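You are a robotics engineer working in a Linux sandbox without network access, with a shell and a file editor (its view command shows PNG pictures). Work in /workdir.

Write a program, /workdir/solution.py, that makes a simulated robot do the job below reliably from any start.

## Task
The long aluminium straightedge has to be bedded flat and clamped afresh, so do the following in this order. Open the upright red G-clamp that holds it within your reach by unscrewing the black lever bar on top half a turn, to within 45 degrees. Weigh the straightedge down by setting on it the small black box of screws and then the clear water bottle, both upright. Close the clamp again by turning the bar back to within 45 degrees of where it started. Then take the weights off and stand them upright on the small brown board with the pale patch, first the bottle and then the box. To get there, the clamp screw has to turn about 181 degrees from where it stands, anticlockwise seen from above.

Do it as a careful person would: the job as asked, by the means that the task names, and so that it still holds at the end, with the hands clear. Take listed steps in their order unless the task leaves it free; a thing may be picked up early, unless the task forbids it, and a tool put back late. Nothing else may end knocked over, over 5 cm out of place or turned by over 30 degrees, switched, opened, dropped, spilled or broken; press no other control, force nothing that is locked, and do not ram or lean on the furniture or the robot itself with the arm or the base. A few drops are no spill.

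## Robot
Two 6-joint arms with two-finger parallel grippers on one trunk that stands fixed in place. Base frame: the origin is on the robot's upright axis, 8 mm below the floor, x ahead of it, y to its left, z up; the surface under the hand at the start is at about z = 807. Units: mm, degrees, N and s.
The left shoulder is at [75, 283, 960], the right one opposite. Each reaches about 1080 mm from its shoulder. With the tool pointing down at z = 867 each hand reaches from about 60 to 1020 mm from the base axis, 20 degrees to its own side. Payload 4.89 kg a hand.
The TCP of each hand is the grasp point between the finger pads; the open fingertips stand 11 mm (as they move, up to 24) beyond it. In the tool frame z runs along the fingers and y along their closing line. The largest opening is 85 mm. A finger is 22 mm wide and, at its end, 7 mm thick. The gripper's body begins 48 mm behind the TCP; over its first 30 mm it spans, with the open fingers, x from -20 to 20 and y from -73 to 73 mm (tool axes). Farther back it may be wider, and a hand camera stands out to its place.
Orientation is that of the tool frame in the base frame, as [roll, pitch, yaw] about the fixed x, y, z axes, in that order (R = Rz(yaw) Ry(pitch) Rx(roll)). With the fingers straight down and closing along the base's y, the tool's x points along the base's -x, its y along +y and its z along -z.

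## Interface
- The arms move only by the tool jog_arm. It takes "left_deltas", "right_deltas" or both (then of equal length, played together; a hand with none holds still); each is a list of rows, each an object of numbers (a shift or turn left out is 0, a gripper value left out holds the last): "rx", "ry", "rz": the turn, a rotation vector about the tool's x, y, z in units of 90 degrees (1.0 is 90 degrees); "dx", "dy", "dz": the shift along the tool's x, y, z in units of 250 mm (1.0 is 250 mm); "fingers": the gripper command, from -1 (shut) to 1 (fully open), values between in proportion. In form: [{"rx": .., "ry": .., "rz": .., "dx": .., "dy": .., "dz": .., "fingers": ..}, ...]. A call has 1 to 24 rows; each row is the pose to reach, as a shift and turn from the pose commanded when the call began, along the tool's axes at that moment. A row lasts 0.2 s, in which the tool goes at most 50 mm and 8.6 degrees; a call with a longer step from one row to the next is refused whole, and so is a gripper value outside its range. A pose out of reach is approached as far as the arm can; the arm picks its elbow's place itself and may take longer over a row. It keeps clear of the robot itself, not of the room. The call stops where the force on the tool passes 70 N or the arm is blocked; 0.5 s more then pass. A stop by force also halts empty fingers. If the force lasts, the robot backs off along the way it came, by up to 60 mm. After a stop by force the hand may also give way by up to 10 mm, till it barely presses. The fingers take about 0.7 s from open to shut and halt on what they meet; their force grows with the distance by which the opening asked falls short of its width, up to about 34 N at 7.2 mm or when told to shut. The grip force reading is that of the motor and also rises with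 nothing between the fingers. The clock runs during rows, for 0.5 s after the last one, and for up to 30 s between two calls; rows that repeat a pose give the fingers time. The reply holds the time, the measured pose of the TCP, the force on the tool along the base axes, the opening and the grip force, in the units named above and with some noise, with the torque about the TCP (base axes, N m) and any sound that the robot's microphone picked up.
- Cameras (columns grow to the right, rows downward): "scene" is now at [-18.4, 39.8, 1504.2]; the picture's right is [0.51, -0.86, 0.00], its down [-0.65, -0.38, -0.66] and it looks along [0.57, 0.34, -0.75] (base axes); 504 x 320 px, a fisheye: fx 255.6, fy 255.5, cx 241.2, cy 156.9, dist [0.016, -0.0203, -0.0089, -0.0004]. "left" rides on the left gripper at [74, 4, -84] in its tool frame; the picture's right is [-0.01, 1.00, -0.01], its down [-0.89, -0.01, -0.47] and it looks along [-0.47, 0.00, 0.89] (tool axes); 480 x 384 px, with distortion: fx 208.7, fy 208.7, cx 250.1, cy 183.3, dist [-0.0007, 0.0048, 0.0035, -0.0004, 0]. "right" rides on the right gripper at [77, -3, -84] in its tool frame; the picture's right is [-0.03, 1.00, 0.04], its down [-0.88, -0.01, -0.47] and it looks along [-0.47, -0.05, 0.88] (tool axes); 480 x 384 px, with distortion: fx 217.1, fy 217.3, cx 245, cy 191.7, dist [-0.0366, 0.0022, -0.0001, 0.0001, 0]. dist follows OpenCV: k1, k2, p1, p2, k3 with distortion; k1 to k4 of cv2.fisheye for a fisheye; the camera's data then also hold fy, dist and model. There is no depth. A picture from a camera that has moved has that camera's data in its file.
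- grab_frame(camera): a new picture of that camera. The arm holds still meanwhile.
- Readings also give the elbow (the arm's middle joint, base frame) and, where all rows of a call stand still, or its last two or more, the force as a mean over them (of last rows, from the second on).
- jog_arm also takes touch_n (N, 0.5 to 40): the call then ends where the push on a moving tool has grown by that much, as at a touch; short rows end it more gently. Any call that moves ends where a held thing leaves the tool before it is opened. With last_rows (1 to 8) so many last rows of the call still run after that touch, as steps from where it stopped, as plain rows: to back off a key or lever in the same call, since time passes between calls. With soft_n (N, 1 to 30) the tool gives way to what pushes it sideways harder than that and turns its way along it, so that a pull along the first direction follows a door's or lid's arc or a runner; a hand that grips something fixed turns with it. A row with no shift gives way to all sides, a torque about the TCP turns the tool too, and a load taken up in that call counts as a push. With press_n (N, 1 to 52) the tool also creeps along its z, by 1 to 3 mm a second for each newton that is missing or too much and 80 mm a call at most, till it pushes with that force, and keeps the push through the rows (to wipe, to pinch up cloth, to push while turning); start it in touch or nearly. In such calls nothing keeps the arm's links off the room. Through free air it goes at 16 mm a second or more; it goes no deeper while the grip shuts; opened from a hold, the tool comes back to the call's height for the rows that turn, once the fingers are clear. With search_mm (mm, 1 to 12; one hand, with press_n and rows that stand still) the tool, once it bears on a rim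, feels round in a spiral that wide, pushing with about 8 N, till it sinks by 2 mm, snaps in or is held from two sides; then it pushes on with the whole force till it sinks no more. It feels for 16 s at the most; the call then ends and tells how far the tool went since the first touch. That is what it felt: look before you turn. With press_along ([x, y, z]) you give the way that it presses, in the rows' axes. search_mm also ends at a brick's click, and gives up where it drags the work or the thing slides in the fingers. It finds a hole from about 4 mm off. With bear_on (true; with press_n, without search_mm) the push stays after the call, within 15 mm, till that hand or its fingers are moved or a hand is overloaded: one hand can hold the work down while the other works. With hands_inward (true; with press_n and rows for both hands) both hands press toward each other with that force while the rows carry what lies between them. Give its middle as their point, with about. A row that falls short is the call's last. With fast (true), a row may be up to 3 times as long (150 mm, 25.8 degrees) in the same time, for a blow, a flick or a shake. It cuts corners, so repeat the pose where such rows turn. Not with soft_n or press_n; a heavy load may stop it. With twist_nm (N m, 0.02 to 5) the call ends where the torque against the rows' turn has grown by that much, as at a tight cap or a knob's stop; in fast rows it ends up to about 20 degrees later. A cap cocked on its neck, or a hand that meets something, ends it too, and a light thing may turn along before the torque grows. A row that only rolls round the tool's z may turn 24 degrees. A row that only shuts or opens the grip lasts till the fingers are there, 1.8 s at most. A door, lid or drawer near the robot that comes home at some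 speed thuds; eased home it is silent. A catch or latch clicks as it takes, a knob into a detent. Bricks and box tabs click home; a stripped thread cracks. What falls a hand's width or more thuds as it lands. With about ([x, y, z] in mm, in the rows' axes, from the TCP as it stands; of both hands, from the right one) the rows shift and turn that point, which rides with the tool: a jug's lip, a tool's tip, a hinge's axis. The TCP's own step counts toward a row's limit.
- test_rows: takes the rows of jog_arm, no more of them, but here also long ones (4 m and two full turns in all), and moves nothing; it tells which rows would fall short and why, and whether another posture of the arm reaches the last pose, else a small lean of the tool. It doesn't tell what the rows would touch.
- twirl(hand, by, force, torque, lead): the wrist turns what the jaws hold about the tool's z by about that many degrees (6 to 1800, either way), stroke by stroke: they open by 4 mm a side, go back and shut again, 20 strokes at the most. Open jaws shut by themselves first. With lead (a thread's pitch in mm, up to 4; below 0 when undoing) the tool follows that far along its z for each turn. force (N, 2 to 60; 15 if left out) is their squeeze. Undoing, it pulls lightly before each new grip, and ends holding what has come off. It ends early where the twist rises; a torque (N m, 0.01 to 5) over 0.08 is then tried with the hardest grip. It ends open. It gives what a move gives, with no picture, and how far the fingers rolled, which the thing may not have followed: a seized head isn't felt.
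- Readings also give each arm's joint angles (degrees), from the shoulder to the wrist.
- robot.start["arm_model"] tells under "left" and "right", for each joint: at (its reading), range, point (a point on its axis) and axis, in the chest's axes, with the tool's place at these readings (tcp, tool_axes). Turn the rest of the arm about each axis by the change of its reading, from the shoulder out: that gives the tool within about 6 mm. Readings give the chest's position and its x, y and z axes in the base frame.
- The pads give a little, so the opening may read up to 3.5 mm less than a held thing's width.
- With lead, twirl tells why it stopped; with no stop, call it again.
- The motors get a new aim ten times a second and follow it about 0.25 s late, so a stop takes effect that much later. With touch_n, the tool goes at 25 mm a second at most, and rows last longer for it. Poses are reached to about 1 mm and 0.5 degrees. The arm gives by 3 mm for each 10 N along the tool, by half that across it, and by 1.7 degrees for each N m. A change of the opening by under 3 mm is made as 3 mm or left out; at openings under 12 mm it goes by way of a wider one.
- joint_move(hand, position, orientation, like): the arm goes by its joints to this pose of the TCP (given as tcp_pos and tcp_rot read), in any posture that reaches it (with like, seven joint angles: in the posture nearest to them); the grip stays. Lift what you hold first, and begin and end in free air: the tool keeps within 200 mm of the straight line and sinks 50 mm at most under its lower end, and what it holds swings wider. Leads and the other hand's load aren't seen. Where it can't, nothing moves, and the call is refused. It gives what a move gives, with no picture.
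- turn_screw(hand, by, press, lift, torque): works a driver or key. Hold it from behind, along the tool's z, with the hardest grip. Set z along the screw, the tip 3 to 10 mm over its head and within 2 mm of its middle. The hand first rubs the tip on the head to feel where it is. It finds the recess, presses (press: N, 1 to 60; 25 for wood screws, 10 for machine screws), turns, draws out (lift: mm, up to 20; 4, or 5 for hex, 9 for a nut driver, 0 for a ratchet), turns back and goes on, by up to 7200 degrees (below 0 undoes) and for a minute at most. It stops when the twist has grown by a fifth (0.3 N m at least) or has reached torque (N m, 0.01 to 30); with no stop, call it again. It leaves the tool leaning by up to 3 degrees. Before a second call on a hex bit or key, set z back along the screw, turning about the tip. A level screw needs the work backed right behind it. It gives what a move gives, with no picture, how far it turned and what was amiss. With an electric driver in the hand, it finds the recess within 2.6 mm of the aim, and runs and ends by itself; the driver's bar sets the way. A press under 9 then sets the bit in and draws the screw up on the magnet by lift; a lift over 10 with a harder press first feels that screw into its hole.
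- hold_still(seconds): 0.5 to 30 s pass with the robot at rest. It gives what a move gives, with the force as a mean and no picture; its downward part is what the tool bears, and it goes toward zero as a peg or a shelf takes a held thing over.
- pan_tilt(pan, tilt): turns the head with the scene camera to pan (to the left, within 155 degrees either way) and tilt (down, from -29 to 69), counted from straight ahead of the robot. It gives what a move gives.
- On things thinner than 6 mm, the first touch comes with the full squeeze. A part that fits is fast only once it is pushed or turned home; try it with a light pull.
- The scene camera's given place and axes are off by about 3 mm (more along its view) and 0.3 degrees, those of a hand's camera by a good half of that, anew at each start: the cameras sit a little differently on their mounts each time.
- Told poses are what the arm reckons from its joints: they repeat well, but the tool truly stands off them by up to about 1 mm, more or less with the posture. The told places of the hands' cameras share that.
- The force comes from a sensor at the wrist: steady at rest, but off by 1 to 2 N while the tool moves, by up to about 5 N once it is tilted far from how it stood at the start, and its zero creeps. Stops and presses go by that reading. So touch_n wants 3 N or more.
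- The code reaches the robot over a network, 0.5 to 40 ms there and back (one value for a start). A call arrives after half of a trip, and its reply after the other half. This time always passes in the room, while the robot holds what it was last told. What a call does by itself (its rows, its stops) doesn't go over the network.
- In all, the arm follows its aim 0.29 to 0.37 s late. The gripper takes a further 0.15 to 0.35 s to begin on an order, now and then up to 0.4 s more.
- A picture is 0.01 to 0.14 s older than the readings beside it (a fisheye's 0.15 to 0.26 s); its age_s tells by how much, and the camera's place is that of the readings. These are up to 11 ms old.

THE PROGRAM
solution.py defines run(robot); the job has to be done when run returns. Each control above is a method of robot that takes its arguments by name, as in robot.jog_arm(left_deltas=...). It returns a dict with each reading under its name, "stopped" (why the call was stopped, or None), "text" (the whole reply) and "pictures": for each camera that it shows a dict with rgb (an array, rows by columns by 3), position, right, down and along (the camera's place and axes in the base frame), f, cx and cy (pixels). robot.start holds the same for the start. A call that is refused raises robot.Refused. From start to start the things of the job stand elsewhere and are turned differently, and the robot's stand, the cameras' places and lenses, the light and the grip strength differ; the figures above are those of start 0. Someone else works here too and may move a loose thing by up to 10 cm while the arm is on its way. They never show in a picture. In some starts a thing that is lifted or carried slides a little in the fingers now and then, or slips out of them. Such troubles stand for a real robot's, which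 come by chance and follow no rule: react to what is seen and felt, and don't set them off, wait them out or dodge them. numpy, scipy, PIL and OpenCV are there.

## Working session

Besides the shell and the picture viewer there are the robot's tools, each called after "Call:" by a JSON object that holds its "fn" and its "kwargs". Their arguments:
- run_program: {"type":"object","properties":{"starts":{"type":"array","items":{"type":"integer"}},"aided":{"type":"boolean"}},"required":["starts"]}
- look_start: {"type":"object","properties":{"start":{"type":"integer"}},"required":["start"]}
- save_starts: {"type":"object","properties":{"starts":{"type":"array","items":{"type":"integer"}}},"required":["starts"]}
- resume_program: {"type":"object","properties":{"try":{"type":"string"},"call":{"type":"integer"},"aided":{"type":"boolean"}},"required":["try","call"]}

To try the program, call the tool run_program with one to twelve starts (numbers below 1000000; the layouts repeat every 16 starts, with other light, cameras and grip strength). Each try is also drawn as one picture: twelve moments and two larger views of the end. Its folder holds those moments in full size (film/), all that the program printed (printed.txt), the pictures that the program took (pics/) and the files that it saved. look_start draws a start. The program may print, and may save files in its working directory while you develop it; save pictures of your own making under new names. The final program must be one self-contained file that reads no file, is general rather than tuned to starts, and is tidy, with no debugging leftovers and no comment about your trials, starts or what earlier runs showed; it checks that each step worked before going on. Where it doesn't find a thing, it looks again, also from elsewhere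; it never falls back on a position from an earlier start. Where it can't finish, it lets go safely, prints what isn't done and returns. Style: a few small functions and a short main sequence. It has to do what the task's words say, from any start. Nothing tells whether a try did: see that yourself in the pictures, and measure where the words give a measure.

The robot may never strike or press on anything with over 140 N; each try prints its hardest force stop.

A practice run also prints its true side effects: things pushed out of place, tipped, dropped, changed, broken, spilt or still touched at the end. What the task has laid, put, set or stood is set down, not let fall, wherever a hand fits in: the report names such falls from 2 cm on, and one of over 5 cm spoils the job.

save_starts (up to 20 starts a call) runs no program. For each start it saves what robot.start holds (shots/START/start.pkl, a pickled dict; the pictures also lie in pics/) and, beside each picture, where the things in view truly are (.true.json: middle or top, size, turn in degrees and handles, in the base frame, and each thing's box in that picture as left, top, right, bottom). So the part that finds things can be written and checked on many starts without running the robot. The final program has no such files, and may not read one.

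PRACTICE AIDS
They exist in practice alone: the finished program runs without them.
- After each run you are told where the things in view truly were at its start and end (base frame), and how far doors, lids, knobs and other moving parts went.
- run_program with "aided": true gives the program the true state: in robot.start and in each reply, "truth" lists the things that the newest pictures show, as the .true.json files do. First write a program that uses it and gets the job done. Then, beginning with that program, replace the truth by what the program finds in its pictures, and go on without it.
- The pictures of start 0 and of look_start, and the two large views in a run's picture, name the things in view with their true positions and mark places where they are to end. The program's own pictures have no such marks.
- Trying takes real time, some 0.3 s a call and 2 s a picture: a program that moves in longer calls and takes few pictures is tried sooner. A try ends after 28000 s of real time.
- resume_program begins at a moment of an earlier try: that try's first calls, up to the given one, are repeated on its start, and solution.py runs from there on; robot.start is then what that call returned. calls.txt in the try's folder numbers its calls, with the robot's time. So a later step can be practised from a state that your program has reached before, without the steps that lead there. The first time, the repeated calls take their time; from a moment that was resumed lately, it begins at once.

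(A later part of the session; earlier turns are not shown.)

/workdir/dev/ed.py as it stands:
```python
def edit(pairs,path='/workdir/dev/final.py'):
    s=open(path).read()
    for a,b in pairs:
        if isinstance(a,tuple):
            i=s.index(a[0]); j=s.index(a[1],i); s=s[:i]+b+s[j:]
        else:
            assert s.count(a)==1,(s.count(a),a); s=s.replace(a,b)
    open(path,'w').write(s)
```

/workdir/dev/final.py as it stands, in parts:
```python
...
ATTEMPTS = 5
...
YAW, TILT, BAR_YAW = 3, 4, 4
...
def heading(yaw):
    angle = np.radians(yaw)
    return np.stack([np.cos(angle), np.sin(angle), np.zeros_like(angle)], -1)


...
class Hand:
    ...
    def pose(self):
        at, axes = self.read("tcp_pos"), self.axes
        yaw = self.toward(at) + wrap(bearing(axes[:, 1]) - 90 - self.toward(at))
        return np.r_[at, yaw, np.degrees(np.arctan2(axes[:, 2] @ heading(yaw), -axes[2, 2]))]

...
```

```bash
cd /workdir; cat > /tmp/e.py <<'E'
import sys; sys.path.insert(0,'/workdir/dev')
from ed import edit
edit([('ATTEMPTS = 5','ATTEMPTS = 8'),('tried.count(name) > ATTEMPTS','tried.count(name) == ATTEMPTS'),
('heading(pose[..., 3]), np.radians(pose[..., 4:5])','heading(pose[..., YAW]), np.radians(pose[..., TILT, None])'),
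('heading(pose[..., 3] + 90), ahead','heading(pose[..., YAW] + 90), ahead'),
('abs(poses[..., 3] - swing)','abs(poses[..., YAW] - swing)'),
('(abs(offset @ heading(pose[3])) < half_length) & (abs(offset @ heading(pose[3] + 90))','(abs(offset @ heading(pose[YAW])) < half_length) & (abs(offset @ heading(pose[YAW] + 90))'),
])
E
python /tmp/e.py; cp dev/final.py solution.py; python -c "import solution"; awk 'length>120{print FNR": "length}' solution.py; grep -n -i -E "truth|open\(|pickle|print|trial|debug" solution.py; sed -n '/^def spots/,/^def stands_on/p;/^def deliver/,$p' solution.py
```

```text
718:        print(f"Stopped: {trouble}. Not done: {'; '.join(to_do)}.")
722:            print(f"The hands are open but stay where they are: {trouble}.")
def spots(bench, name, support):
    """Places for a weight on a support, each with a cost for being less apt."""
    at, yaw = bench.seen[support][:3], bench.seen[support][YAW]
    axis = heading(yaw)
    if support == "straightedge":
        best = (bench.seen["clamp"][:3] - at) @ axis + (180 if name == "box" else 350)
        return [(np.r_[at + (best + off) * axis, yaw], 0.1 * abs(off)) for off in range(-40, 101, 20)]
    if name == "bottle":
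        box = bench.seen["box"][:3]
        axis = axis * np.sign(axis @ (heading(bearing(at - box)) + 0.7 * heading(bench.hands[0].toward(at))))
        places = [(at + off * axis + aside * heading(yaw + 90), 0.3 * (80 - off) + 0.1 * abs(aside))
                  for off in (40, 60, 80) for aside in (-30, 0, 30)]
        return [(np.r_[place, yaw], cost + 0.3 * max(0, 270 - norm(place - box))) for place, cost in places]
    axis = axis * np.sign(axis @ (at - bench.seen["bottle"][:3]))
    return [(np.r_[at + off * axis, yaw + turn], 0.2 * abs(off - 55) + 0.05 * abs(wrap(turn, 90)))
            for off in (45, 60, 72) for turn in range(0, 180, 15)]


def stands_on(bench, name, support):
def deliver(bench, hand, name, support, grip):
    """Carry a held weight over its support, and on if that has been moved; where there is no room, take it back."""
    at = grip
    for _ in range(ATTEMPTS):
        aimed_at = bench.seen[support]
        _, room, down = plan_carry(bench, hand, name, support, at)
        if not carry(hand, name, *carry_ends(at, grip if room < TIGHT else down)) or room < TIGHT:
            return
        at = down
        bench.note_held(name, hand)
        if support in LOOSE:
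            bench.follow(support, bench.look())
        if norm((bench.seen[support] - aimed_at)[:2]) < 15:
            return


def transfer(bench, name, support, failures):
    """One try at moving a weight onto a support."""
    hand, grip = plan_grip(bench, name, support, failures)
    grip = approach(bench, hand, name, support, grip)
    if grip is None:
        return
    try:
        if hand.move(backed(grip, 70)) and hand.move(grip, step=5, touch_n=5):
            hand.fingers(WEIGHTS[name].squeeze)
            if hand.holds(*WEIGHTS[name].widths):
                deliver(bench, hand, name, support, grip)
    finally:
        set_down(bench, hand, name)


def put(bench, names, support):
    """See to it that the named weights stand upright on a support, in that order."""
    tried = []
    while True:
        bench.find("straightedge", "router", *LOOSE)
        name = next((name for name in names if not stands_on(bench, name, support)), None)
        if name is None:
            return
        if tried.count(name) == ATTEMPTS:
            raise Failed(f"I can't get the {name} onto the {support}")
        transfer(bench, name, support, tried.count(name))
        tried.append(name)


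# ---------------------------------------------------------------- the job

def run(robot):
    bench = Bench(robot)
    to_do = ["open the clamp", "set the box and the bottle on the straightedge",
             "close the clamp", "stand the bottle and the box on the board"]
    try:
        bench.find(*MODELS)
        closed = screw_angle(bench)
        turn_screw(bench, closed + HALF_TURN)
        to_do.pop(0)
        put(bench, ["box", "bottle"], "straightedge")
        to_do.pop(0)
        turn_screw(bench, closed)
        to_do.pop(0)
        put(bench, ["bottle", "box"], "board")
    except (Failed, robot.Refused) as trouble:
        print(f"Stopped: {trouble}. Not done: {'; '.join(to_do)}.")
        try:
            bench.stand_back()
        except (Failed, robot.Refused) as trouble:
            print(f"The hands are open but stay where they are: {trouble}.")
```

Call:
{"fn": "run_program", "kwargs": {"starts": [48000,51201,73602,91203,120004,256005,304006,412807,528008,640009,777610,912011]}}

```text
start 48000: the program ran to its end; ended at 372 s after 235 calls; force stops 0; side effects: none; picture: runs/015_start48000/film.png
truly, at the start (base frame, mm): clamp screw middle [498.0, 59.0, 973.0], turned to 3655.5 degrees (shut 0.0, open 16650.0); box of wood screws middle [745.0, -203.0, 833.0], turned -93.0 degrees; aluminium straightedge middle [770.0, 77.0, 810.0], turned -86.0 degrees; water bottle middle [973.0, -160.0, 914.0], turned -41.0 degrees; laminated test board middle [573.0, 391.0, 816.0], turned 179.0 degrees; router switch middle [468.0, -218.0, 877.0], turned to -12.0 degrees (shut -12.0, open 12.0); base clamp knob middle [544.0, -233.0, 891.0], turned to -0.0 degrees (shut 0.0, open 180.0); depth wheel middle [513.0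, -273.0, 887.0], turned to -0.0 degrees (shut -160.0, open 91.0); trim router middle [497.0, -244.0, 844.0], turned 59.0 degrees; spindle lock middle [519.0, -205.0, 839.0], slid to 0.0 (shut 0.0, open 12.0); router base middle [552.0, -269.0, 847.0], slid to -0.0 (shut -14.0, open 8.0); collet nut middle [575.0, -283.0, 848.0], turned to 240.0 degrees (shut 0.0, open 240.0); near g-clamp middle [467.0, 93.0, 873.0], turned -48.0 degrees
truly, at the end (base frame, mm): clamp screw middle [494.0, 56.0, 973.0], turned to 3652.5 degrees (shut 0.0, open 16650.0); box of wood screws middle [504.0, 391.0, 851.0], turned -166.0 degrees; aluminium straightedge middle [770.0, 77.0, 810.0], turned -86.0 degrees; water bottle middle [653.0, 389.0, 932.0], turned -16.0 degrees; laminated test board middle [573.0, 391.0, 816.0], turned 179.0 degrees; lid middle [653.0, 389.0, 1035.0], turned -16.0 degrees; depth wheel middle [513.0, -273.0, 887.0], turned to -0.0 degrees (shut -160.0, open 91.0); base clamp knob middle [544.0, -233.0, 891.0], turned to -0.0 degrees (shut 0.0, open 180.0); router switch middle [468.0, -218.0, 877.0], turned to -12.0 degrees (shut -12.0, open 12.0); router spindle middle [569.0, -279.0, 848.0], turned to 0.0 degrees (shut 0.0, open 360.0); collet nut middle [575.0, -283.0, 848.0], turned to 240.0 degrees (shut 0.0, open 240.0); router base middle [552.0, -269.0, 847.0], slid to -0.0 (shut -14.0, open 8.0); trim router middle [497.0, -244.0, 844.0], turned 59.0 degrees; spindle lock middle [519.0, -205.0, 839.0], slid to 0.0 (shut 0.0, open 12.0); short masking tape strip middle [598.0, -480.0, 808.0], its own corners [[577.0, -508.0, 809.0], [596.0, -456.0, 808.0], [620.0, -443.0, 811.0], [598.0, -514.0, 809.0]], 100% lying open
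truly, parts that move: clamp screw turns from 0 (shut) to 16650 (open) degrees: 3655.5 at the start, 3652.5 to 3833.7 on the way, 3652.5 at the end; router switch turns from -12 (shut) to 12 (open) degrees: -12 at the start, -12 to -12 on the way, -12 at the end; base clamp knob turns from 0 (shut) to 180 (open) degrees: -0 at the start, -0 to -0 on the way, -0 at the end; depth wheel turns from -160 (shut) to 91 (open) degrees: -0 at the start, -0 to -0 on the way, -0 at the end; spindle lock slides from 0 (shut) to 12 (open) mm: 0 at the start, 0 to 0 on the way, 0 at the end; router base slides from -14 (shut) to 8 (open) mm: -0 at the start, -0 to -0 on the way, -0 at the end; collet nut turns from 0 (shut) to 240 (open) degrees: 240 at the start, 240 to 240 on the way, 240 at the end; router spindle turns from 0 (shut) to 360 (open) degrees: 0 at the start, 0 to 0 on the way, 0 at the end

start 51201: the program ran to its end; ended at 369 s after 237 calls; force stops 0; side effects: none; picture: runs/015_start51201/film.png
truly, at the start (base frame, mm): clamp screw middle [544.0, 100.0, 961.0], turned to 3655.5 degrees (shut 0.0, open 16650.0); box of wood screws middle [785.0, -134.0, 822.0], turned -93.0 degrees; aluminium straightedge middle [816.0, 118.0, 799.0], turned -86.0 degrees; water bottle middle [1046.0, -43.0, 902.0], turned 50.0 degrees; laminated test board middle [606.0, 382.0, 805.0], turned 86.0 degrees; router switch middle [516.0, -178.0, 865.0], turned to -12.0 degrees (shut -12.0, open 12.0); near g-clamp middle [513.0, 133.0, 861.0], turned -48.0 degrees; base clamp knob middle [591.0, -192.0, 879.0], turned to -0.0 degrees (shut 0.0, open 180.0); depth wheel middle [561.0, -232.0, 875.0], turned to -0.0 degrees (shut -160.0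, open 91.0); trim router middle [544.0, -204.0, 832.0], turned 59.0 degrees; spindle lock middle [566.0, -165.0, 827.0], slid to 0.0 (shut 0.0, open 12.0); router base middle [599.0, -228.0, 835.0], slid to -0.0 (shut -14.0, open 8.0); collet nut middle [622.0, -242.0, 836.0], turned to 240.0 degrees (shut 0.0, open 240.0); clamp pad middle [544.0, 100.0, 808.0], slid to 40.6 (shut 0.0, open 185.0)
truly, at the end (base frame, mm): clamp screw middle [540.0, 95.0, 961.0], turned to 3657.3 degrees (shut 0.0, open 16650.0); box of wood screws middle [602.0, 322.0, 840.0], turned 131.0 degrees; aluminium straightedge middle [816.0, 118.0, 799.0], turned -86.0 degrees; water bottle middle [613.0, 465.0, 920.0], turned 66.0 degrees; laminated test board middle [606.0, 382.0, 805.0], turned 86.0 degrees; lid middle [613.0, 465.0, 1024.0], turned 66.0 degrees; depth wheel middle [561.0, -232.0, 875.0], turned to -0.0 degrees (shut -160.0, open 91.0); base clamp knob middle [591.0, -192.0, 879.0], turned to -0.0 degrees (shut 0.0, open 180.0); router switch middle [516.0, -178.0, 865.0], turned to -12.0 degrees (shut -12.0, open 12.0); router base middle [599.0, -228.0, 835.0], slid to -0.0 (shut -14.0, open 8.0)
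truly, parts that move: clamp screw turns from 0 (shut) to 16650 (open) degrees: 3655.5 at the start, 3655.5 to 3835.4 on the way, 3657.3 at the end; router switch turns from -12 (shut) to 12 (open) degrees: -12 at the start, -12 to -12 on the way, -12 at the end; base clamp knob turns from 0 (shut) to 180 (open) degrees: -0 at the start, -0 to -0 on the way, -0 at the end; depth wheel turns from -160 (shut) to 91 (open) degrees: -0 at the start, -0 to -0 on the way, -0 at the end; spindle lock slides from 0 (shut) to 12 (open) mm: 0 at the start, 0 to 0 on the way, 0 at the end; router base slides from -14 (shut) to 8 (open) mm: -0 at the start, -0 to -0 on the way, -0 at the end; collet nut turns from 0 (shut) to 240 (open) degrees: 240 at the start, 240 to 240 on the way, 240 at the end; clamp pad slides from 0 (shut) to 185 (open) mm: 40.6 at the start, 40.6 to 75 on the way, 40.6 at the end

start 73602: the program ran to its end; ended at 375 s after 237 calls; force stops 0; side effects: none; picture: runs/015_start73602/film.png
truly, at the start (base frame, mm): clamp screw middle [549.0, -1.0, 968.0], turned to 3655.5 degrees (shut 0.0, open 16650.0); box of wood screws middle [801.0, -275.0, 828.0], turned 95.0 degrees; aluminium straightedge middle [822.0, 3.0, 805.0], turned -89.0 degrees; water bottle middle [948.0, -295.0, 909.0], turned -93.0 degrees; laminated test board middle [674.0, 392.0, 811.0], turned 53.0 degrees; near g-clamp middle [521.0, 34.0, 868.0], turned -51.0 degrees
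truly, at the end (base frame, mm): clamp screw middle [552.0, 0.0, 968.0], turned to 3665.0 degrees (shut 0.0, open 16650.0); box of wood screws middle [641.0, 345.0, 846.0], turned -37.0 degrees; aluminium straightedge middle [822.0, 2.0, 805.0], turned -89.0 degrees; water bottle middle [720.0, 461.0, 927.0], turned -66.0 degrees; laminated test board middle [674.0, 392.0, 811.0], turned 53.0 degrees; lid middle [720.0, 461.0, 1030.0], turned -66.0 degrees; depth wheel middle [547.0, -333.0, 882.0], turned to -0.0 degrees (shut -160.0, open 91.0); base clamp knob middle [580.0, -295.0, 886.0], turned to -0.0 degrees (shut 0.0, open 180.0); router switch middle [505.0, -276.0, 872.0], turned to -12.0 degrees (shut -12.0, open 12.0); router base middle [586.0, -331.0, 842.0], slid to -0.0 (shut -14.0, open 8.0); trim router middle [533.0, -304.0, 839.0], turned 56.0 degrees; collet nut middle [608.0, -346.0, 843.0], turned to 240.0 degrees (shut 0.0, open 240.0); spindle lock middle [556.0, -266.0, 834.0], slid to 0.0 (shut 0.0, open 12.0)
truly, parts that move: clamp screw turns from 0 (shut) to 16650 (open) degrees: 3655.5 at the start, 3655.5 to 3845.8 on the way, 3665 at the end; depth wheel turns from -160 (shut) to 91 (open) degrees: -0 at the start, -0 to -0 on the way, -0 at the end; base clamp knob turns from 0 (shut) to 180 (open) degrees: -0 at the start, -0 to -0 on the way, -0 at the end; router switch turns from -12 (shut) to 12 (open) degrees: -12 at the start, -12 to -12 on the way, -12 at the end; router base slides from -14 (shut) to 8 (open) mm: -0 at the start, -0 to -0 on the way, -0 at the end; spindle lock slides from 0 (shut) to 12 (open) mm: 0 at the start, 0 to 0 on the way, 0 at the end; collet nut turns from 0 (shut) to 240 (open) degrees: 240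 at the start, 240 to 240 on the way, 240 at the end; clamp pad slides from 0 (shut) to 185 (open) mm: 40.6 at the start, 40.6 to 75 on the way, 40.7 at the end

start 91203: the program ran to its end; ended at 366 s after 229 calls; force stops 0; side effects: none; picture: runs/015_start91203/film.png
truly, at the start (base frame, mm): clamp screw middle [523.0, 113.0, 963.0], turned to 3655.5 degrees (shut 0.0, open 16650.0); box of wood screws middle [797.0, -142.0, 824.0], turned -84.0 degrees; aluminium straightedge middle [795.0, 135.0, 801.0], turned -85.0 degrees; water bottle middle [919.0, 22.0, 904.0], turned -98.0 degrees; laminated test board middle [624.0, 411.0, 807.0], turned 99.0 degrees; near g-clamp middle [492.0, 146.0, 863.0], turned -47.0 degrees; router switch middle [497.0, -165.0, 868.0], turned to -12.0 degrees (shut -12.0, open 12.0); base clamp knob middle [573.0, -178.0, 882.0], turned to -0.0 degrees (shut 0.0, open 180.0); depth wheel middle [543.0, -218.0, 877.0], turned to -0.0 degrees (shut -160.0, open 91.0); clamp pad middle [523.0, 113.0, 810.0], slid to 40.6 (shut 0.0, open 185.0); trim router middle [526.0, -190.0, 835.0], turned 59.0 degrees
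truly, at the end (base frame, mm): clamp screw middle [520.0, 110.0, 963.0], turned to 3656.3 degrees (shut 0.0, open 16650.0); box of wood screws middle [634.0, 351.0, 842.0], turned 54.0 degrees; aluminium straightedge middle [795.0, 134.0, 801.0], turned -85.0 degrees; water bottle middle [610.0, 489.0, 922.0], turned -107.0 degrees; laminated test board middle [624.0, 411.0, 807.0], turned 99.0 degrees; lid middle [610.0, 489.0, 1026.0], turned -107.0 degrees; depth wheel middle [543.0, -218.0, 877.0], turned to -0.0 degrees (shut -160.0, open 91.0); base clamp knob middle [573.0, -178.0, 882.0], turned to -0.0 degrees (shut 0.0, open 180.0); router switch middle [497.0, -165.0, 868.0], turned to -12.0 degrees (shut -12.0, open 12.0); near g-clamp middle [497.0, 149.0, 863.0], turned -60.0 degrees; collet nut middle [605.0, -227.0, 839.0], turned to 240.0 degrees (shut 0.0, open 240.0); router base middle [582.0, -214.0, 837.0], slid to -0.0 (shut -14.0, open 8.0)
truly, parts that move: clamp screw turns from 0 (shut) to 16650 (open) degrees: 3655.5 at the start, 3655.5 to 3833.7 on the way, 3656.3 at the end; router switch turns from -12 (shut) to 12 (open) degrees: -12 at the start, -12 to -12 on the way, -12 at the end; base clamp knob turns from 0 (shut) to 180 (open) degrees: -0 at the start, -0 to -0 on the way, -0 at the end; depth wheel turns from -160 (shut) to 91 (open) degrees: -0 at the start, -0 to -0 on the way, -0 at the end; clamp pad slides from 0 (shut) to 185 (open) mm: 40.6 at the start, 40.6 to 75 on the way, 40.6 at the end; collet nut turns from 0 (shut) to 240 (open) degrees: 240 at the start, 240 to 240 on the way, 240 at the end; router base slides from -14 (shut) to 8 (open) mm: -0 at the start, -0 to -0 on the way, -0 at the end; spindle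 lock slides from 0 (shut) to 12 (open) mm: 0 at the start, 0 to 0 on the way, 0 at the end

start 120004: the program ran to its end; ended at 368 s after 232 calls; force stops 0; side effects: none; picture: runs/015_start120004/film.png
truly, at the start (base frame, mm): clamp screw middle [523.0, 35.0, 968.0], turned to 3655.5 degrees (shut 0.0, open 16650.0); box of wood screws middle [716.0, -146.0, 828.0], turned 95.0 degrees; aluminium straightedge middle [794.0, 7.0, 805.0], turned -95.0 degrees; water bottle middle [860.0, -178.0, 909.0], turned 0.0 degrees; laminated test board middle [759.0, 360.0, 811.0], turned 88.0 degrees; base clamp knob middle [520.0, -261.0, 886.0], turned to -0.0 degrees (shut 0.0, open 180.0); depth wheel middle [483.0, -295.0, 881.0], turned to -0.0 degrees (shut -160.0, open 91.0); router switch middle [448.0, -234.0, 872.0], turned to -12.0 degrees (shut -12.0, open 12.0); spindle lock middle [500.0, -230.0, 833.0], slid to 0.0 (shut 0.0, open 12.0); trim router middle [472.0, -264.0, 839.0], turned 49.0 degrees; router base middle [522.0, -298.0, 841.0], slid to -0.0 (shut -14.0, open 8.0); collet nut middle [543.0, -315.0, 843.0], turned to 240.0 degrees (shut 0.0, open 240.0); near g-clamp middle [498.0, 73.0, 867.0], turned -57.0 degrees; lid middle [860.0, -178.0, 1012.0], turned 0.0 degrees; v-groove router bit middle [558.0, -390.0, 805.0], turned -120.0 degrees; clamp pad middle [523.0, 35.0, 814.0], slid to 40.6 (shut 0.0, open 185.0)
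truly, at the end (base frame, mm): clamp screw middle [518.0, 32.0, 968.0], turned to 3657.5 degrees (shut 0.0, open 16650.0); box of wood screws middle [758.0, 301.0, 846.0], turned -121.0 degrees; aluminium straightedge middle [794.0, 7.0, 805.0], turned -95.0 degrees; water bottle middle [761.0, 441.0, 927.0], turned 8.0 degrees; laminated test board middle [759.0, 360.0, 811.0], turned 88.0 degrees; lid middle [761.0, 441.0, 1030.0], turned 8.0 degrees; depth wheel middle [483.0, -295.0, 881.0], turned to -0.0 degrees (shut -160.0, open 91.0); base clamp knob middle [520.0, -261.0, 886.0], turned to -0.0 degrees (shut 0.0, open 180.0); router switch middle [448.0, -234.0, 872.0], turned to -12.0 degrees (shut -12.0, open 12.0); collet nut middle [543.0, -315.0, 843.0], turned to 240.0 degrees (shut 0.0, open 240.0); router spindle middle [537.0, -310.0, 842.0], turned to 0.0 degrees (shut 0.0, open 360.0); router base middle [522.0, -298.0, 841.0], slid to -0.0 (shut -14.0, open 8.0); trim router middle [472.0, -264.0, 839.0], turned 49.0 degrees; spindle lock middle [500.0, -230.0, 833.0], slid to 0.0 (shut 0.0, open 12.0); v-groove router bit middle [558.0, -390.0, 805.0], turned -120.0 degrees; short masking tape strip middle [533.0, -513.0, 803.0], its own corners [[507.0, -538.0, 803.0], [535.0, -490.0, 803.0], [561.0, -481.0, 806.0], [527.0, -547.0, 803.0]], 100% lying open
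truly, parts that move: clamp screw turns from 0 (shut) to 16650 (open) degrees: 3655.5 at the start, 3655.5 to 3836.3 on the way, 3657.5 at the end; base clamp knob turns from 0 (shut) to 180 (open) degrees: -0 at the start, -0 to -0 on the way, -0 at the end; depth wheel turns from -160 (shut) to 91 (open) degrees: -0 at the start, -0 to -0 on the way, -0 at the end; router switch turns from -12 (shut) to 12 (open) degrees: -12 at the start, -12 to -12 on the way, -12 at the end; spindle lock slides from 0 (shut) to 12 (open) mm: 0 at the start, 0 to 0 on the way, 0 at the end; router base slides from -14 (shut) to 8 (open) mm: -0 at the start, -0 to -0 on the way, -0 at the end; collet nut turns from 0 (shut) to 240 (open) degrees: 240 at the start, 240 to 240 on the way, 240 at the end; clamp pad slides from 0 (shut) to 185 (open) mm: 40.6 at the start, 40.6 to 75 on the way, 40.7 at the end

start 256005: the program ran to its end; ended at 361 s after 229 calls; force stops 0; side effects: none; picture: runs/015_start256005/film.png
truly, at the start (base frame, mm): clamp screw middle [530.0, 38.0, 972.0], turned to 3655.5 degrees (shut 0.0, open 16650.0); box of wood screws middle [679.0, -229.0, 833.0], turned 5.0 degrees; aluminium straightedge middle [803.0, 40.0, 809.0], turned -89.0 degrees; water bottle middle [851.0, -137.0, 913.0], turned 119.0 degrees; laminated test board middle [604.0, 311.0, 816.0], turned -82.0 degrees; router switch middle [486.0, -238.0, 876.0], turned to -12.0 degrees (shut -12.0, open 12.0); near g-clamp middle [502.0, 73.0, 872.0], turned -51.0 degrees; base clamp knob middle [561.0, -256.0, 890.0], turned to -0.0 degrees (shut 0.0, open 180.0); depth wheel middle [528.0, -294.0, 886.0], turned to -0.0 degrees (shut -160.0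, open 91.0)
truly, at the end (base frame, mm): clamp screw middle [532.0, 38.0, 972.0], turned to 3655.6 degrees (shut 0.0, open 16650.0); box of wood screws middle [612.0, 250.0, 851.0], turned 8.0 degrees; aluminium straightedge middle [803.0, 40.0, 809.0], turned -89.0 degrees; water bottle middle [591.0, 389.0, 931.0], turned 128.0 degrees; laminated test board middle [604.0, 311.0, 816.0], turned -82.0 degrees; lid middle [591.0, 389.0, 1035.0], turned 128.0 degrees; depth wheel middle [528.0, -294.0, 886.0], turned to -0.0 degrees (shut -160.0, open 91.0); base clamp knob middle [561.0, -256.0, 890.0], turned to -0.0 degrees (shut 0.0, open 180.0); router switch middle [486.0, -238.0, 876.0], turned to -12.0 degrees (shut -12.0, open 12.0); router base middle [567.0, -293.0, 846.0], slid to -0.0 (shut -14.0, open 8.0); router spindle middle [583.0, -304.0, 847.0], turned to 0.0 degrees (shut 0.0, open 360.0); collet nut middle [589.0, -308.0, 847.0], turned to 240.0 degrees (shut 0.0, open 240.0); trim router middle [513.0, -265.0, 843.0], turned 56.0 degrees; spindle lock middle [537.0, -228.0, 838.0], slid to 0.0 (shut 0.0, open 12.0); v-groove router bit middle [627.0, -417.0, 810.0], turned -49.0 degrees
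truly, parts that move: clamp screw turns from 0 (shut) to 16650 (open) degrees: 3655.5 at the start, 3655.5 to 3835.3 on the way, 3655.6 at the end; router switch turns from -12 (shut) to 12 (open) degrees: -12 at the start, -12 to -12 on the way, -12 at the end; base clamp knob turns from 0 (shut) to 180 (open) degrees: -0 at the start, -0 to -0 on the way, -0 at the end; depth wheel turns from -160 (shut) to 91 (open) degrees: -0 at the start, -0 to -0 on the way, -0 at the end; router base slides from -14 (shut) to 8 (open) mm: -0 at the start, -0 to -0 on the way, -0 at the end; collet nut turns from 0 (shut) to 240 (open) degrees: 240 at the start, 240 to 240 on the way, 240 at the end; spindle lock slides from 0 (shut) to 12 (open) mm: 0 at the start, 0 to 0 on the way, 0 at the end; router spindle turns from 0 (shut) to 360 (open) degrees: 0 at the start, 0 to 0 on the way, 0 at the end

start 304006: the program ran to its end; ended at 368 s after 239 calls; force stops 0; side effects: none; picture: runs/015_start304006/film.png
truly, at the start (base frame, mm): clamp screw middle [532.0, -4.0, 975.0], turned to 3655.5 degrees (shut 0.0, open 16650.0); box of wood screws middle [743.0, -259.0, 836.0], turned 104.0 degrees; aluminium straightedge middle [804.0, -3.0, 813.0], turned -89.0 degrees; water bottle middle [909.0, -240.0, 916.0], turned 34.0 degrees; laminated test board middle [931.0, 202.0, 819.0], turned -11.0 degrees; base clamp knob middle [559.0, -298.0, 894.0], turned to -0.0 degrees (shut 0.0, open 180.0); router switch middle [485.0, -279.0, 880.0], turned to -12.0 degrees (shut -12.0, open 12.0); depth wheel middle [526.0, -336.0, 889.0], turned to -0.0 degrees (shut -160.0, open 91.0); spindle lock middle [536.0, -269.0, 841.0], slid to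 0.0 (shut 0.0, open 12.0); trim router middle [512.0, -306.0, 847.0], turned 55.0 degrees; router base middle [565.0, -334.0, 849.0], slid to -0.0 (shut -14.0, open 8.0); collet nut middle [587.0, -350.0, 851.0], turned to 240.0 degrees (shut 0.0, open 240.0); near g-clamp middle [504.0, 32.0, 875.0], turned -51.0 degrees; clamp pad middle [532.0, -4.0, 822.0], slid to 40.6 (shut 0.0, open 185.0); lid middle [909.0, -240.0, 1020.0], turned 34.0 degrees
truly, at the end (base frame, mm): clamp screw middle [527.0, -7.0, 975.0], turned to 3652.3 degrees (shut 0.0, open 16650.0); box of wood screws middle [872.0, 216.0, 854.0], turned -71.0 degrees; aluminium straightedge middle [804.0, -4.0, 813.0], turned -89.0 degrees; water bottle middle [1008.0, 189.0, 934.0], turned 64.0 degrees; laminated test board middle [931.0, 202.0, 819.0], turned -11.0 degrees; depth wheel middle [526.0, -336.0, 889.0], turned to -0.0 degrees (shut -160.0, open 91.0); base clamp knob middle [559.0, -298.0, 894.0], turned to -0.0 degrees (shut 0.0, open 180.0); router switch middle [485.0, -279.0, 880.0], turned to -12.0 degrees (shut -12.0, open 12.0); router base middle [565.0, -334.0, 849.0], slid to -0.0 (shut -14.0, open 8.0); router spindle middle [581.0, -345.0, 850.0], turned to 0.0 degrees (shut 0.0, open 360.0); collet nut middle [587.0, -350.0, 851.0], turned to 240.0 degrees (shut 0.0, open 240.0); trim router middle [512.0, -306.0, 847.0], turned 55.0 degrees; v-groove router bit middle [582.0, -421.0, 813.0], turned -117.0 degrees
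truly, parts that move: clamp screw turns from 0 (shut) to 16650 (open) degrees: 3655.5 at the start, 3652.2 to 3835.6 on the way, 3652.3 at the end; base clamp knob turns from 0 (shut) to 180 (open) degrees: -0 at the start, -0 to -0 on the way, -0 at the end; router switch turns from -12 (shut) to 12 (open) degrees: -12 at the start, -12 to -12 on the way, -12 at the end; depth wheel turns from -160 (shut) to 91 (open) degrees: -0 at the start, -0 to -0 on the way, -0 at the end; spindle lock slides from 0 (shut) to 12 (open) mm: 0 at the start, 0 to 0 on the way, 0 at the end; router base slides from -14 (shut) to 8 (open) mm: -0 at the start, -0 to -0 on the way, -0 at the end; collet nut turns from 0 (shut) to 240 (open) degrees: 240 at the start, 240 to 240 on the way, 240 at the end; clamp pad slides from 0 (shut) to 185 (open) mm: 40.6 at the start, 40.6 to 42.6 on the way, 40.6 at the end

start 412807: the program ran to its end; ended at 426 s after 277 calls; force stops 0; side effects: none; picture: runs/015_start412807/film.png
truly, at the start (base frame, mm): clamp screw middle [546.0, 73.0, 962.0], turned to 3655.5 degrees (shut 0.0, open 16650.0); box of wood screws middle [716.0, -125.0, 823.0], turned 101.0 degrees; aluminium straightedge middle [817.0, 101.0, 799.0], turned -84.0 degrees; water bottle middle [884.0, -46.0, 903.0], turned -8.0 degrees; laminated test board middle [908.0, 347.0, 806.0], turned -162.0 degrees; base clamp knob middle [603.0, -217.0, 880.0], turned to -0.0 degrees (shut 0.0, open 180.0); router switch middle [527.0, -206.0, 866.0], turned to -12.0 degrees (shut -12.0, open 12.0); depth wheel middle [574.0, -258.0, 876.0], turned to -0.0 degrees (shut -160.0, open 91.0); trim router middle [557.0, -230.0, 833.0], turned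 61.0 degrees; router base middle [612.0, -253.0, 836.0], slid to -0.0 (shut -14.0, open 8.0); collet nut middle [636.0, -266.0, 837.0], turned to 240.0 degrees (shut 0.0, open 240.0); lid middle [884.0, -46.0, 1007.0], turned -8.0 degrees; near g-clamp middle [515.0, 105.0, 862.0], turned -46.0 degrees; v-groove router bit middle [730.0, -279.0, 800.0], turned -101.0 degrees; clamp pad middle [546.0, 73.0, 808.0], slid to 40.6 (shut 0.0, open 185.0)
truly, at the end (base frame, mm): clamp screw middle [544.0, 69.0, 962.0], turned to 3660.0 degrees (shut 0.0, open 16650.0); box of wood screws middle [849.0, 332.0, 841.0], turned 18.0 degrees; aluminium straightedge middle [817.0, 100.0, 799.0], turned -84.0 degrees; water bottle middle [981.0, 376.0, 921.0], turned -8.0 degrees; laminated test board middle [908.0, 347.0, 806.0], turned -162.0 degrees; depth wheel middle [574.0, -258.0, 876.0], turned to -0.0 degrees (shut -160.0, open 91.0); router switch middle [527.0, -206.0, 866.0], turned to -12.0 degrees (shut -12.0, open 12.0); base clamp knob middle [603.0, -217.0, 880.0], turned to -0.0 degrees (shut 0.0, open 180.0); router base middle [612.0, -253.0, 836.0], slid to -0.0 (shut -14.0, open 8.0); trim router middle [557.0, -230.0, 833.0], turned 61.0 degrees; collet nut middle [636.0, -266.0, 837.0], turned to 240.0 degrees (shut 0.0, open 240.0)
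truly, parts that move: clamp screw turns from 0 (shut) to 16650 (open) degrees: 3655.5 at the start, 3655.5 to 3839.1 on the way, 3660 at the end; base clamp knob turns from 0 (shut) to 180 (open) degrees: -0 at the start, -0 to -0 on the way, -0 at the end; router switch turns from -12 (shut) to 12 (open) degrees: -12 at the start, -12 to -12 on the way, -12 at the end; depth wheel turns from -160 (shut) to 91 (open) degrees: -0 at the start, -0 to -0 on the way, -0 at the end; router base slides from -14 (shut) to 8 (open) mm: -0 at the start, -0 to -0 on the way, -0 at the end; collet nut turns from 0 (shut) to 240 (open) degrees: 240 at the start, 240 to 240 on the way, 240 at the end; clamp pad slides from 0 (shut) to 185 (open) mm: 40.6 at the start, 40.6 to 42.7 on the way, 40.7 at the end; spindle lock slides from 0 (shut) to 12 (open) mm: 0 at the start, 0 to 0 on the way, 0 at the end

start 528008: the program ran to its end; ended at 355 s after 233 calls; force stops 0; side effects: none; picture: runs/015_start528008/film.png
truly, at the start (base frame, mm): clamp screw middle [556.0, 79.0, 956.0], turned to 3655.5 degrees (shut 0.0, open 16650.0); box of wood screws middle [755.0, -21.0, 816.0], turned 10.0 degrees; aluminium straightedge middle [828.0, 88.0, 793.0], turned -88.0 degrees; water bottle middle [916.0, -135.0, 897.0], turned -9.0 degrees; laminated test board middle [659.0, 362.0, 799.0], turned 168.0 degrees; near g-clamp middle [527.0, 114.0, 855.0], turned -50.0 degrees; router switch middle [517.0, -197.0, 860.0], turned to -12.0 degrees (shut -12.0, open 12.0); base clamp knob middle [593.0, -214.0, 874.0], turned to -0.0 degrees (shut 0.0, open 180.0); depth wheel middle [560.0, -253.0, 870.0], turned to -0.0 degrees (shut -160.0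, open 91.0)
truly, at the end (base frame, mm): clamp screw middle [551.0, 76.0, 956.0], turned to 3653.6 degrees (shut 0.0, open 16650.0); box of wood screws middle [581.0, 375.0, 834.0], turned 18.0 degrees; aluminium straightedge middle [828.0, 88.0, 793.0], turned -88.0 degrees; water bottle middle [737.0, 342.0, 915.0], turned 6.0 degrees; laminated test board middle [659.0, 362.0, 799.0], turned 168.0 degrees; lid middle [737.0, 342.0, 1018.0], turned 7.0 degrees; depth wheel middle [560.0, -253.0, 870.0], turned to -0.0 degrees (shut -160.0, open 91.0); base clamp knob middle [593.0, -214.0, 874.0], turned to -0.0 degrees (shut 0.0, open 180.0); router switch middle [517.0, -197.0, 860.0], turned to -12.0 degrees (shut -12.0, open 12.0); router base middle [599.0, -250.0, 830.0], slid to -0.0 (shut -14.0, open 8.0); collet nut middle [622.0, -265.0, 831.0], turned to 240.0 degrees (shut 0.0, open 240.0)
truly, parts that move: clamp screw turns from 0 (shut) to 16650 (open) degrees: 3655.5 at the start, 3653.5 to 3833.8 on the way, 3653.6 at the end; router switch turns from -12 (shut) to 12 (open) degrees: -12 at the start, -12 to -12 on the way, -12 at the end; base clamp knob turns from 0 (shut) to 180 (open) degrees: -0 at the start, -0 to -0 on the way, -0 at the end; depth wheel turns from -160 (shut) to 91 (open) degrees: -0 at the start, -0 to -0 on the way, -0 at the end; router base slides from -14 (shut) to 8 (open) mm: -0 at the start, -0 to -0 on the way, -0 at the end; collet nut turns from 0 (shut) to 240 (open) degrees: 240 at the start, 240 to 240 on the way, 240 at the end; clamp pad slides from 0 (shut) to 185 (open) mm: 40.6 at the start, 40.6 to 42.6 on the way, 40.6 at the end; spindle lock slides from 0 (shut) to 12 (open) mm: 0 at the start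, 0 to 0 on the way, 0 at the end

start 640009: the program ran to its end; ended at 364 s after 229 calls; force stops 0; side effects: none; picture: runs/015_start640009/film.png
truly, at the start (base frame, mm): clamp screw middle [519.0, 42.0, 960.0], turned to 3655.5 degrees (shut 0.0, open 16650.0); box of wood screws middle [756.0, -112.0, 821.0], turned -100.0 degrees; aluminium straightedge middle [791.0, 29.0, 797.0], turned -92.0 degrees; water bottle middle [899.0, -210.0, 901.0], turned -26.0 degrees; laminated test board middle [666.0, 389.0, 804.0], turned 37.0 degrees; router switch middle [458.0, -230.0, 864.0], turned to -12.0 degrees (shut -12.0, open 12.0); base clamp knob middle [532.0, -253.0, 878.0], turned to -0.0 degrees (shut 0.0, open 180.0); depth wheel middle [496.0, -289.0, 874.0], turned to -0.0 degrees (shut -160.0, open 91.0); spindle lock middle [510.0, -223.0, 826.0], slid to 0.0 (shut 0.0, open 12.0); trim router middle [484.0, -259.0, 831.0], turned 52.0 degrees; router base middle [535.0, -290.0, 834.0], slid to -0.0 (shut -14.0, open 8.0); near g-clamp middle [492.0, 79.0, 860.0], turned -54.0 degrees; collet nut middle [557.0, -306.0, 835.0], turned to 240.0 degrees (shut 0.0, open 240.0)
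truly, at the end (base frame, mm): clamp screw middle [515.0, 40.0, 960.0], turned to 3654.9 degrees (shut 0.0, open 16650.0); box of wood screws middle [620.0, 355.0, 839.0], turned 97.0 degrees; aluminium straightedge middle [791.0, 29.0, 797.0], turned -92.0 degrees; water bottle middle [727.0, 441.0, 919.0], turned -6.0 degrees; laminated test board middle [666.0, 389.0, 804.0], turned 37.0 degrees; lid middle [727.0, 441.0, 1023.0], turned -6.0 degrees; depth wheel middle [496.0, -289.0, 874.0], turned to -0.0 degrees (shut -160.0, open 91.0); base clamp knob middle [532.0, -253.0, 878.0], turned to -0.0 degrees (shut 0.0, open 180.0); router switch middle [458.0, -230.0, 864.0], turned to -12.0 degrees (shut -12.0, open 12.0); collet nut middle [557.0, -306.0, 835.0], turned to 240.0 degrees (shut 0.0, open 240.0); router spindle middle [551.0, -302.0, 835.0], turned to 0.0 degrees (shut 0.0, open 360.0); router base middle [535.0, -290.0, 834.0], slid to -0.0 (shut -14.0, open 8.0); trim router middle [484.0, -259.0, 831.0], turned 52.0 degrees; spindle lock middle [510.0, -223.0, 826.0], slid to 0.0 (shut 0.0, open 12.0)
truly, parts that move: clamp screw turns from 0 (shut) to 16650 (open) degrees: 3655.5 at the start, 3654.8 to 3834.1 on the way, 3654.9 at the end; router switch turns from -12 (shut) to 12 (open) degrees: -12 at the start, -12 to -12 on the way, -12 at the end; base clamp knob turns from 0 (shut) to 180 (open) degrees: -0 at the start, -0 to -0 on the way, -0 at the end; depth wheel turns from -160 (shut) to 91 (open) degrees: -0 at the start, -0 to -0 on the way, -0 at the end; spindle lock slides from 0 (shut) to 12 (open) mm: 0 at the start, 0 to 0 on the way, 0 at the end; router base slides from -14 (shut) to 8 (open) mm: -0 at the start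, -0 to -0 on the way, -0 at the end; collet nut turns from 0 (shut) to 240 (open) degrees: 240 at the start, 240 to 240 on the way, 240 at the end; router spindle turns from 0 (shut) to 360 (open) degrees: 0 at the start, 0 to 0 on the way, 0 at the end

start 777610: the program ran to its end; ended at 358 s after 226 calls; force stops 0; side effects: none; picture: runs/015_start777610/film.png
truly, at the start (base frame, mm): clamp screw middle [553.0, 68.0, 968.0], turned to 3655.5 degrees (shut 0.0, open 16650.0); box of wood screws middle [660.0, -73.0, 829.0], turned -24.0 degrees; aluminium straightedge middle [826.0, 77.0, 806.0], turned -88.0 degrees; water bottle middle [898.0, -145.0, 909.0], turned 76.0 degrees; laminated test board middle [705.0, 287.0, 812.0], turned 90.0 degrees; near g-clamp middle [524.0, 102.0, 868.0], turned -50.0 degrees; router switch middle [515.0, -208.0, 872.0], turned to -12.0 degrees (shut -12.0, open 12.0); base clamp knob middle [590.0, -225.0, 886.0], turned to -0.0 degrees (shut 0.0, open 180.0); depth wheel middle [558.0, -264.0, 882.0], turned to -0.0 degrees (shut -160.0, open 91.0); clamp pad middle [553.0, 68.0, 815.0], slid to 40.6 (shut 0.0, open 185.0); trim router middle [543.0, -235.0, 839.0], turned 57.0 degrees; spindle lock middle [566.0, -197.0, 834.0], slid to 0.0 (shut 0.0, open 12.0); router base middle [597.0, -261.0, 842.0], slid to -0.0 (shut -14.0, open 8.0)
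truly, at the end (base frame, mm): clamp screw middle [547.0, 64.0, 968.0], turned to 3653.7 degrees (shut 0.0, open 16650.0); box of wood screws middle [702.0, 226.0, 847.0], turned 15.0 degrees; aluminium straightedge middle [826.0, 76.0, 806.0], turned -88.0 degrees; water bottle middle [704.0, 370.0, 927.0], turned 95.0 degrees; laminated test board middle [705.0, 287.0, 812.0], turned 90.0 degrees; lid middle [704.0, 370.0, 1031.0], turned 95.0 degrees; depth wheel middle [558.0, -264.0, 882.0], turned to -0.0 degrees (shut -160.0, open 91.0); base clamp knob middle [590.0, -225.0, 886.0], turned to -0.0 degrees (shut 0.0, open 180.0); router switch middle [515.0, -208.0, 872.0], turned to -12.0 degrees (shut -12.0, open 12.0); router base middle [597.0, -261.0, 842.0], slid to -0.0 (shut -14.0, open 8.0); collet nut middle [619.0, -276.0, 843.0], turned to 240.0 degrees (shut 0.0, open 240.0); trim router middle [543.0, -235.0, 839.0], turned 57.0 degrees
truly, parts that move: clamp screw turns from 0 (shut) to 16650 (open) degrees: 3655.5 at the start, 3653.6 to 3834.5 on the way, 3653.7 at the end; router switch turns from -12 (shut) to 12 (open) degrees: -12 at the start, -12 to -12 on the way, -12 at the end; base clamp knob turns from 0 (shut) to 180 (open) degrees: -0 at the start, -0 to -0 on the way, -0 at the end; depth wheel turns from -160 (shut) to 91 (open) degrees: -0 at the start, -0 to -0 on the way, -0 at the end; clamp pad slides from 0 (shut) to 185 (open) mm: 40.6 at the start, 40.6 to 42.6 on the way, 40.6 at the end; spindle lock slides from 0 (shut) to 12 (open) mm: 0 at the start, 0 to 0 on the way, 0 at the end; router base slides from -14 (shut) to 8 (open) mm: -0 at the start, -0 to -0 on the way, -0 at the end; collet nut turns from 0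 (shut) to 240 (open) degrees: 240 at the start, 240 to 240 on the way, 240 at the end

start 912011: the program ran to its end; ended at 385 s after 241 calls; force stops 0; side effects: none; picture: runs/015_start912011/film.png
truly, at the start (base frame, mm): clamp screw middle [533.0, 116.0, 956.0], turned to 3655.5 degrees (shut 0.0, open 16650.0); box of wood screws middle [699.0, -88.0, 817.0], turned -51.0 degrees; aluminium straightedge middle [805.0, 135.0, 794.0], turned -86.0 degrees; water bottle middle [909.0, -168.0, 897.0], turned -3.0 degrees; laminated test board middle [602.0, 519.0, 800.0], turned 80.0 degrees; router switch middle [505.0, -162.0, 860.0], turned to -12.0 degrees (shut -12.0, open 12.0); base clamp knob middle [581.0, -176.0, 874.0], turned to -0.0 degrees (shut 0.0, open 180.0); depth wheel middle [550.0, -216.0, 870.0], turned to -0.0 degrees (shut -160.0, open 91.0); trim router middle [534.0, -188.0, 827.0], turned 59.0 degrees; near g-clamp middle [502.0, 149.0, 856.0], turned -48.0 degrees; spindle lock middle [556.0, -149.0, 822.0], slid to 0.0 (shut 0.0, open 12.0); router base middle [589.0, -212.0, 830.0], slid to -0.0 (shut -14.0, open 8.0); collet nut middle [612.0, -226.0, 831.0], turned to 240.0 degrees (shut 0.0, open 240.0)
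truly, at the end (base frame, mm): clamp screw middle [529.0, 111.0, 956.0], turned to 3653.3 degrees (shut 0.0, open 16650.0); box of wood screws middle [590.0, 463.0, 835.0], turned -39.0 degrees; aluminium straightedge middle [805.0, 135.0, 794.0], turned -85.0 degrees; water bottle middle [614.0, 596.0, 915.0], turned 12.0 degrees; laminated test board middle [602.0, 519.0, 800.0], turned 80.0 degrees; lid middle [614.0, 596.0, 1019.0], turned 12.0 degrees; depth wheel middle [550.0, -216.0, 870.0], turned to -0.0 degrees (shut -160.0, open 91.0); base clamp knob middle [581.0, -176.0, 874.0], turned to -0.0 degrees (shut 0.0, open 180.0); router switch middle [505.0, -162.0, 860.0], turned to -12.0 degrees (shut -12.0, open 12.0); near g-clamp middle [507.0, 151.0, 856.0], turned -61.0 degrees
truly, parts that move: clamp screw turns from 0 (shut) to 16650 (open) degrees: 3655.5 at the start, 3653.2 to 3836.2 on the way, 3653.3 at the end; router switch turns from -12 (shut) to 12 (open) degrees: -12 at the start, -12 to -12 on the way, -12 at the end; base clamp knob turns from 0 (shut) to 180 (open) degrees: -0 at the start, -0 to -0 on the way, -0 at the end; depth wheel turns from -160 (shut) to 91 (open) degrees: -0 at the start, -0 to -0 on the way, -0 at the end; spindle lock slides from 0 (shut) to 12 (open) mm: 0 at the start, 0 to 0 on the way, 0 at the end; router base slides from -14 (shut) to 8 (open) mm: -0 at the start, -0 to -0 on the way, -0 at the end; collet nut turns from 0 (shut) to 240 (open) degrees: 240 at the start, 240 to 240 on the way, 240 at the end; clamp pad slides from 0 (shut) to 185 (open) mm: 40.6 at the start, 40.6 to 75 on the way, 40.6 at the end
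```

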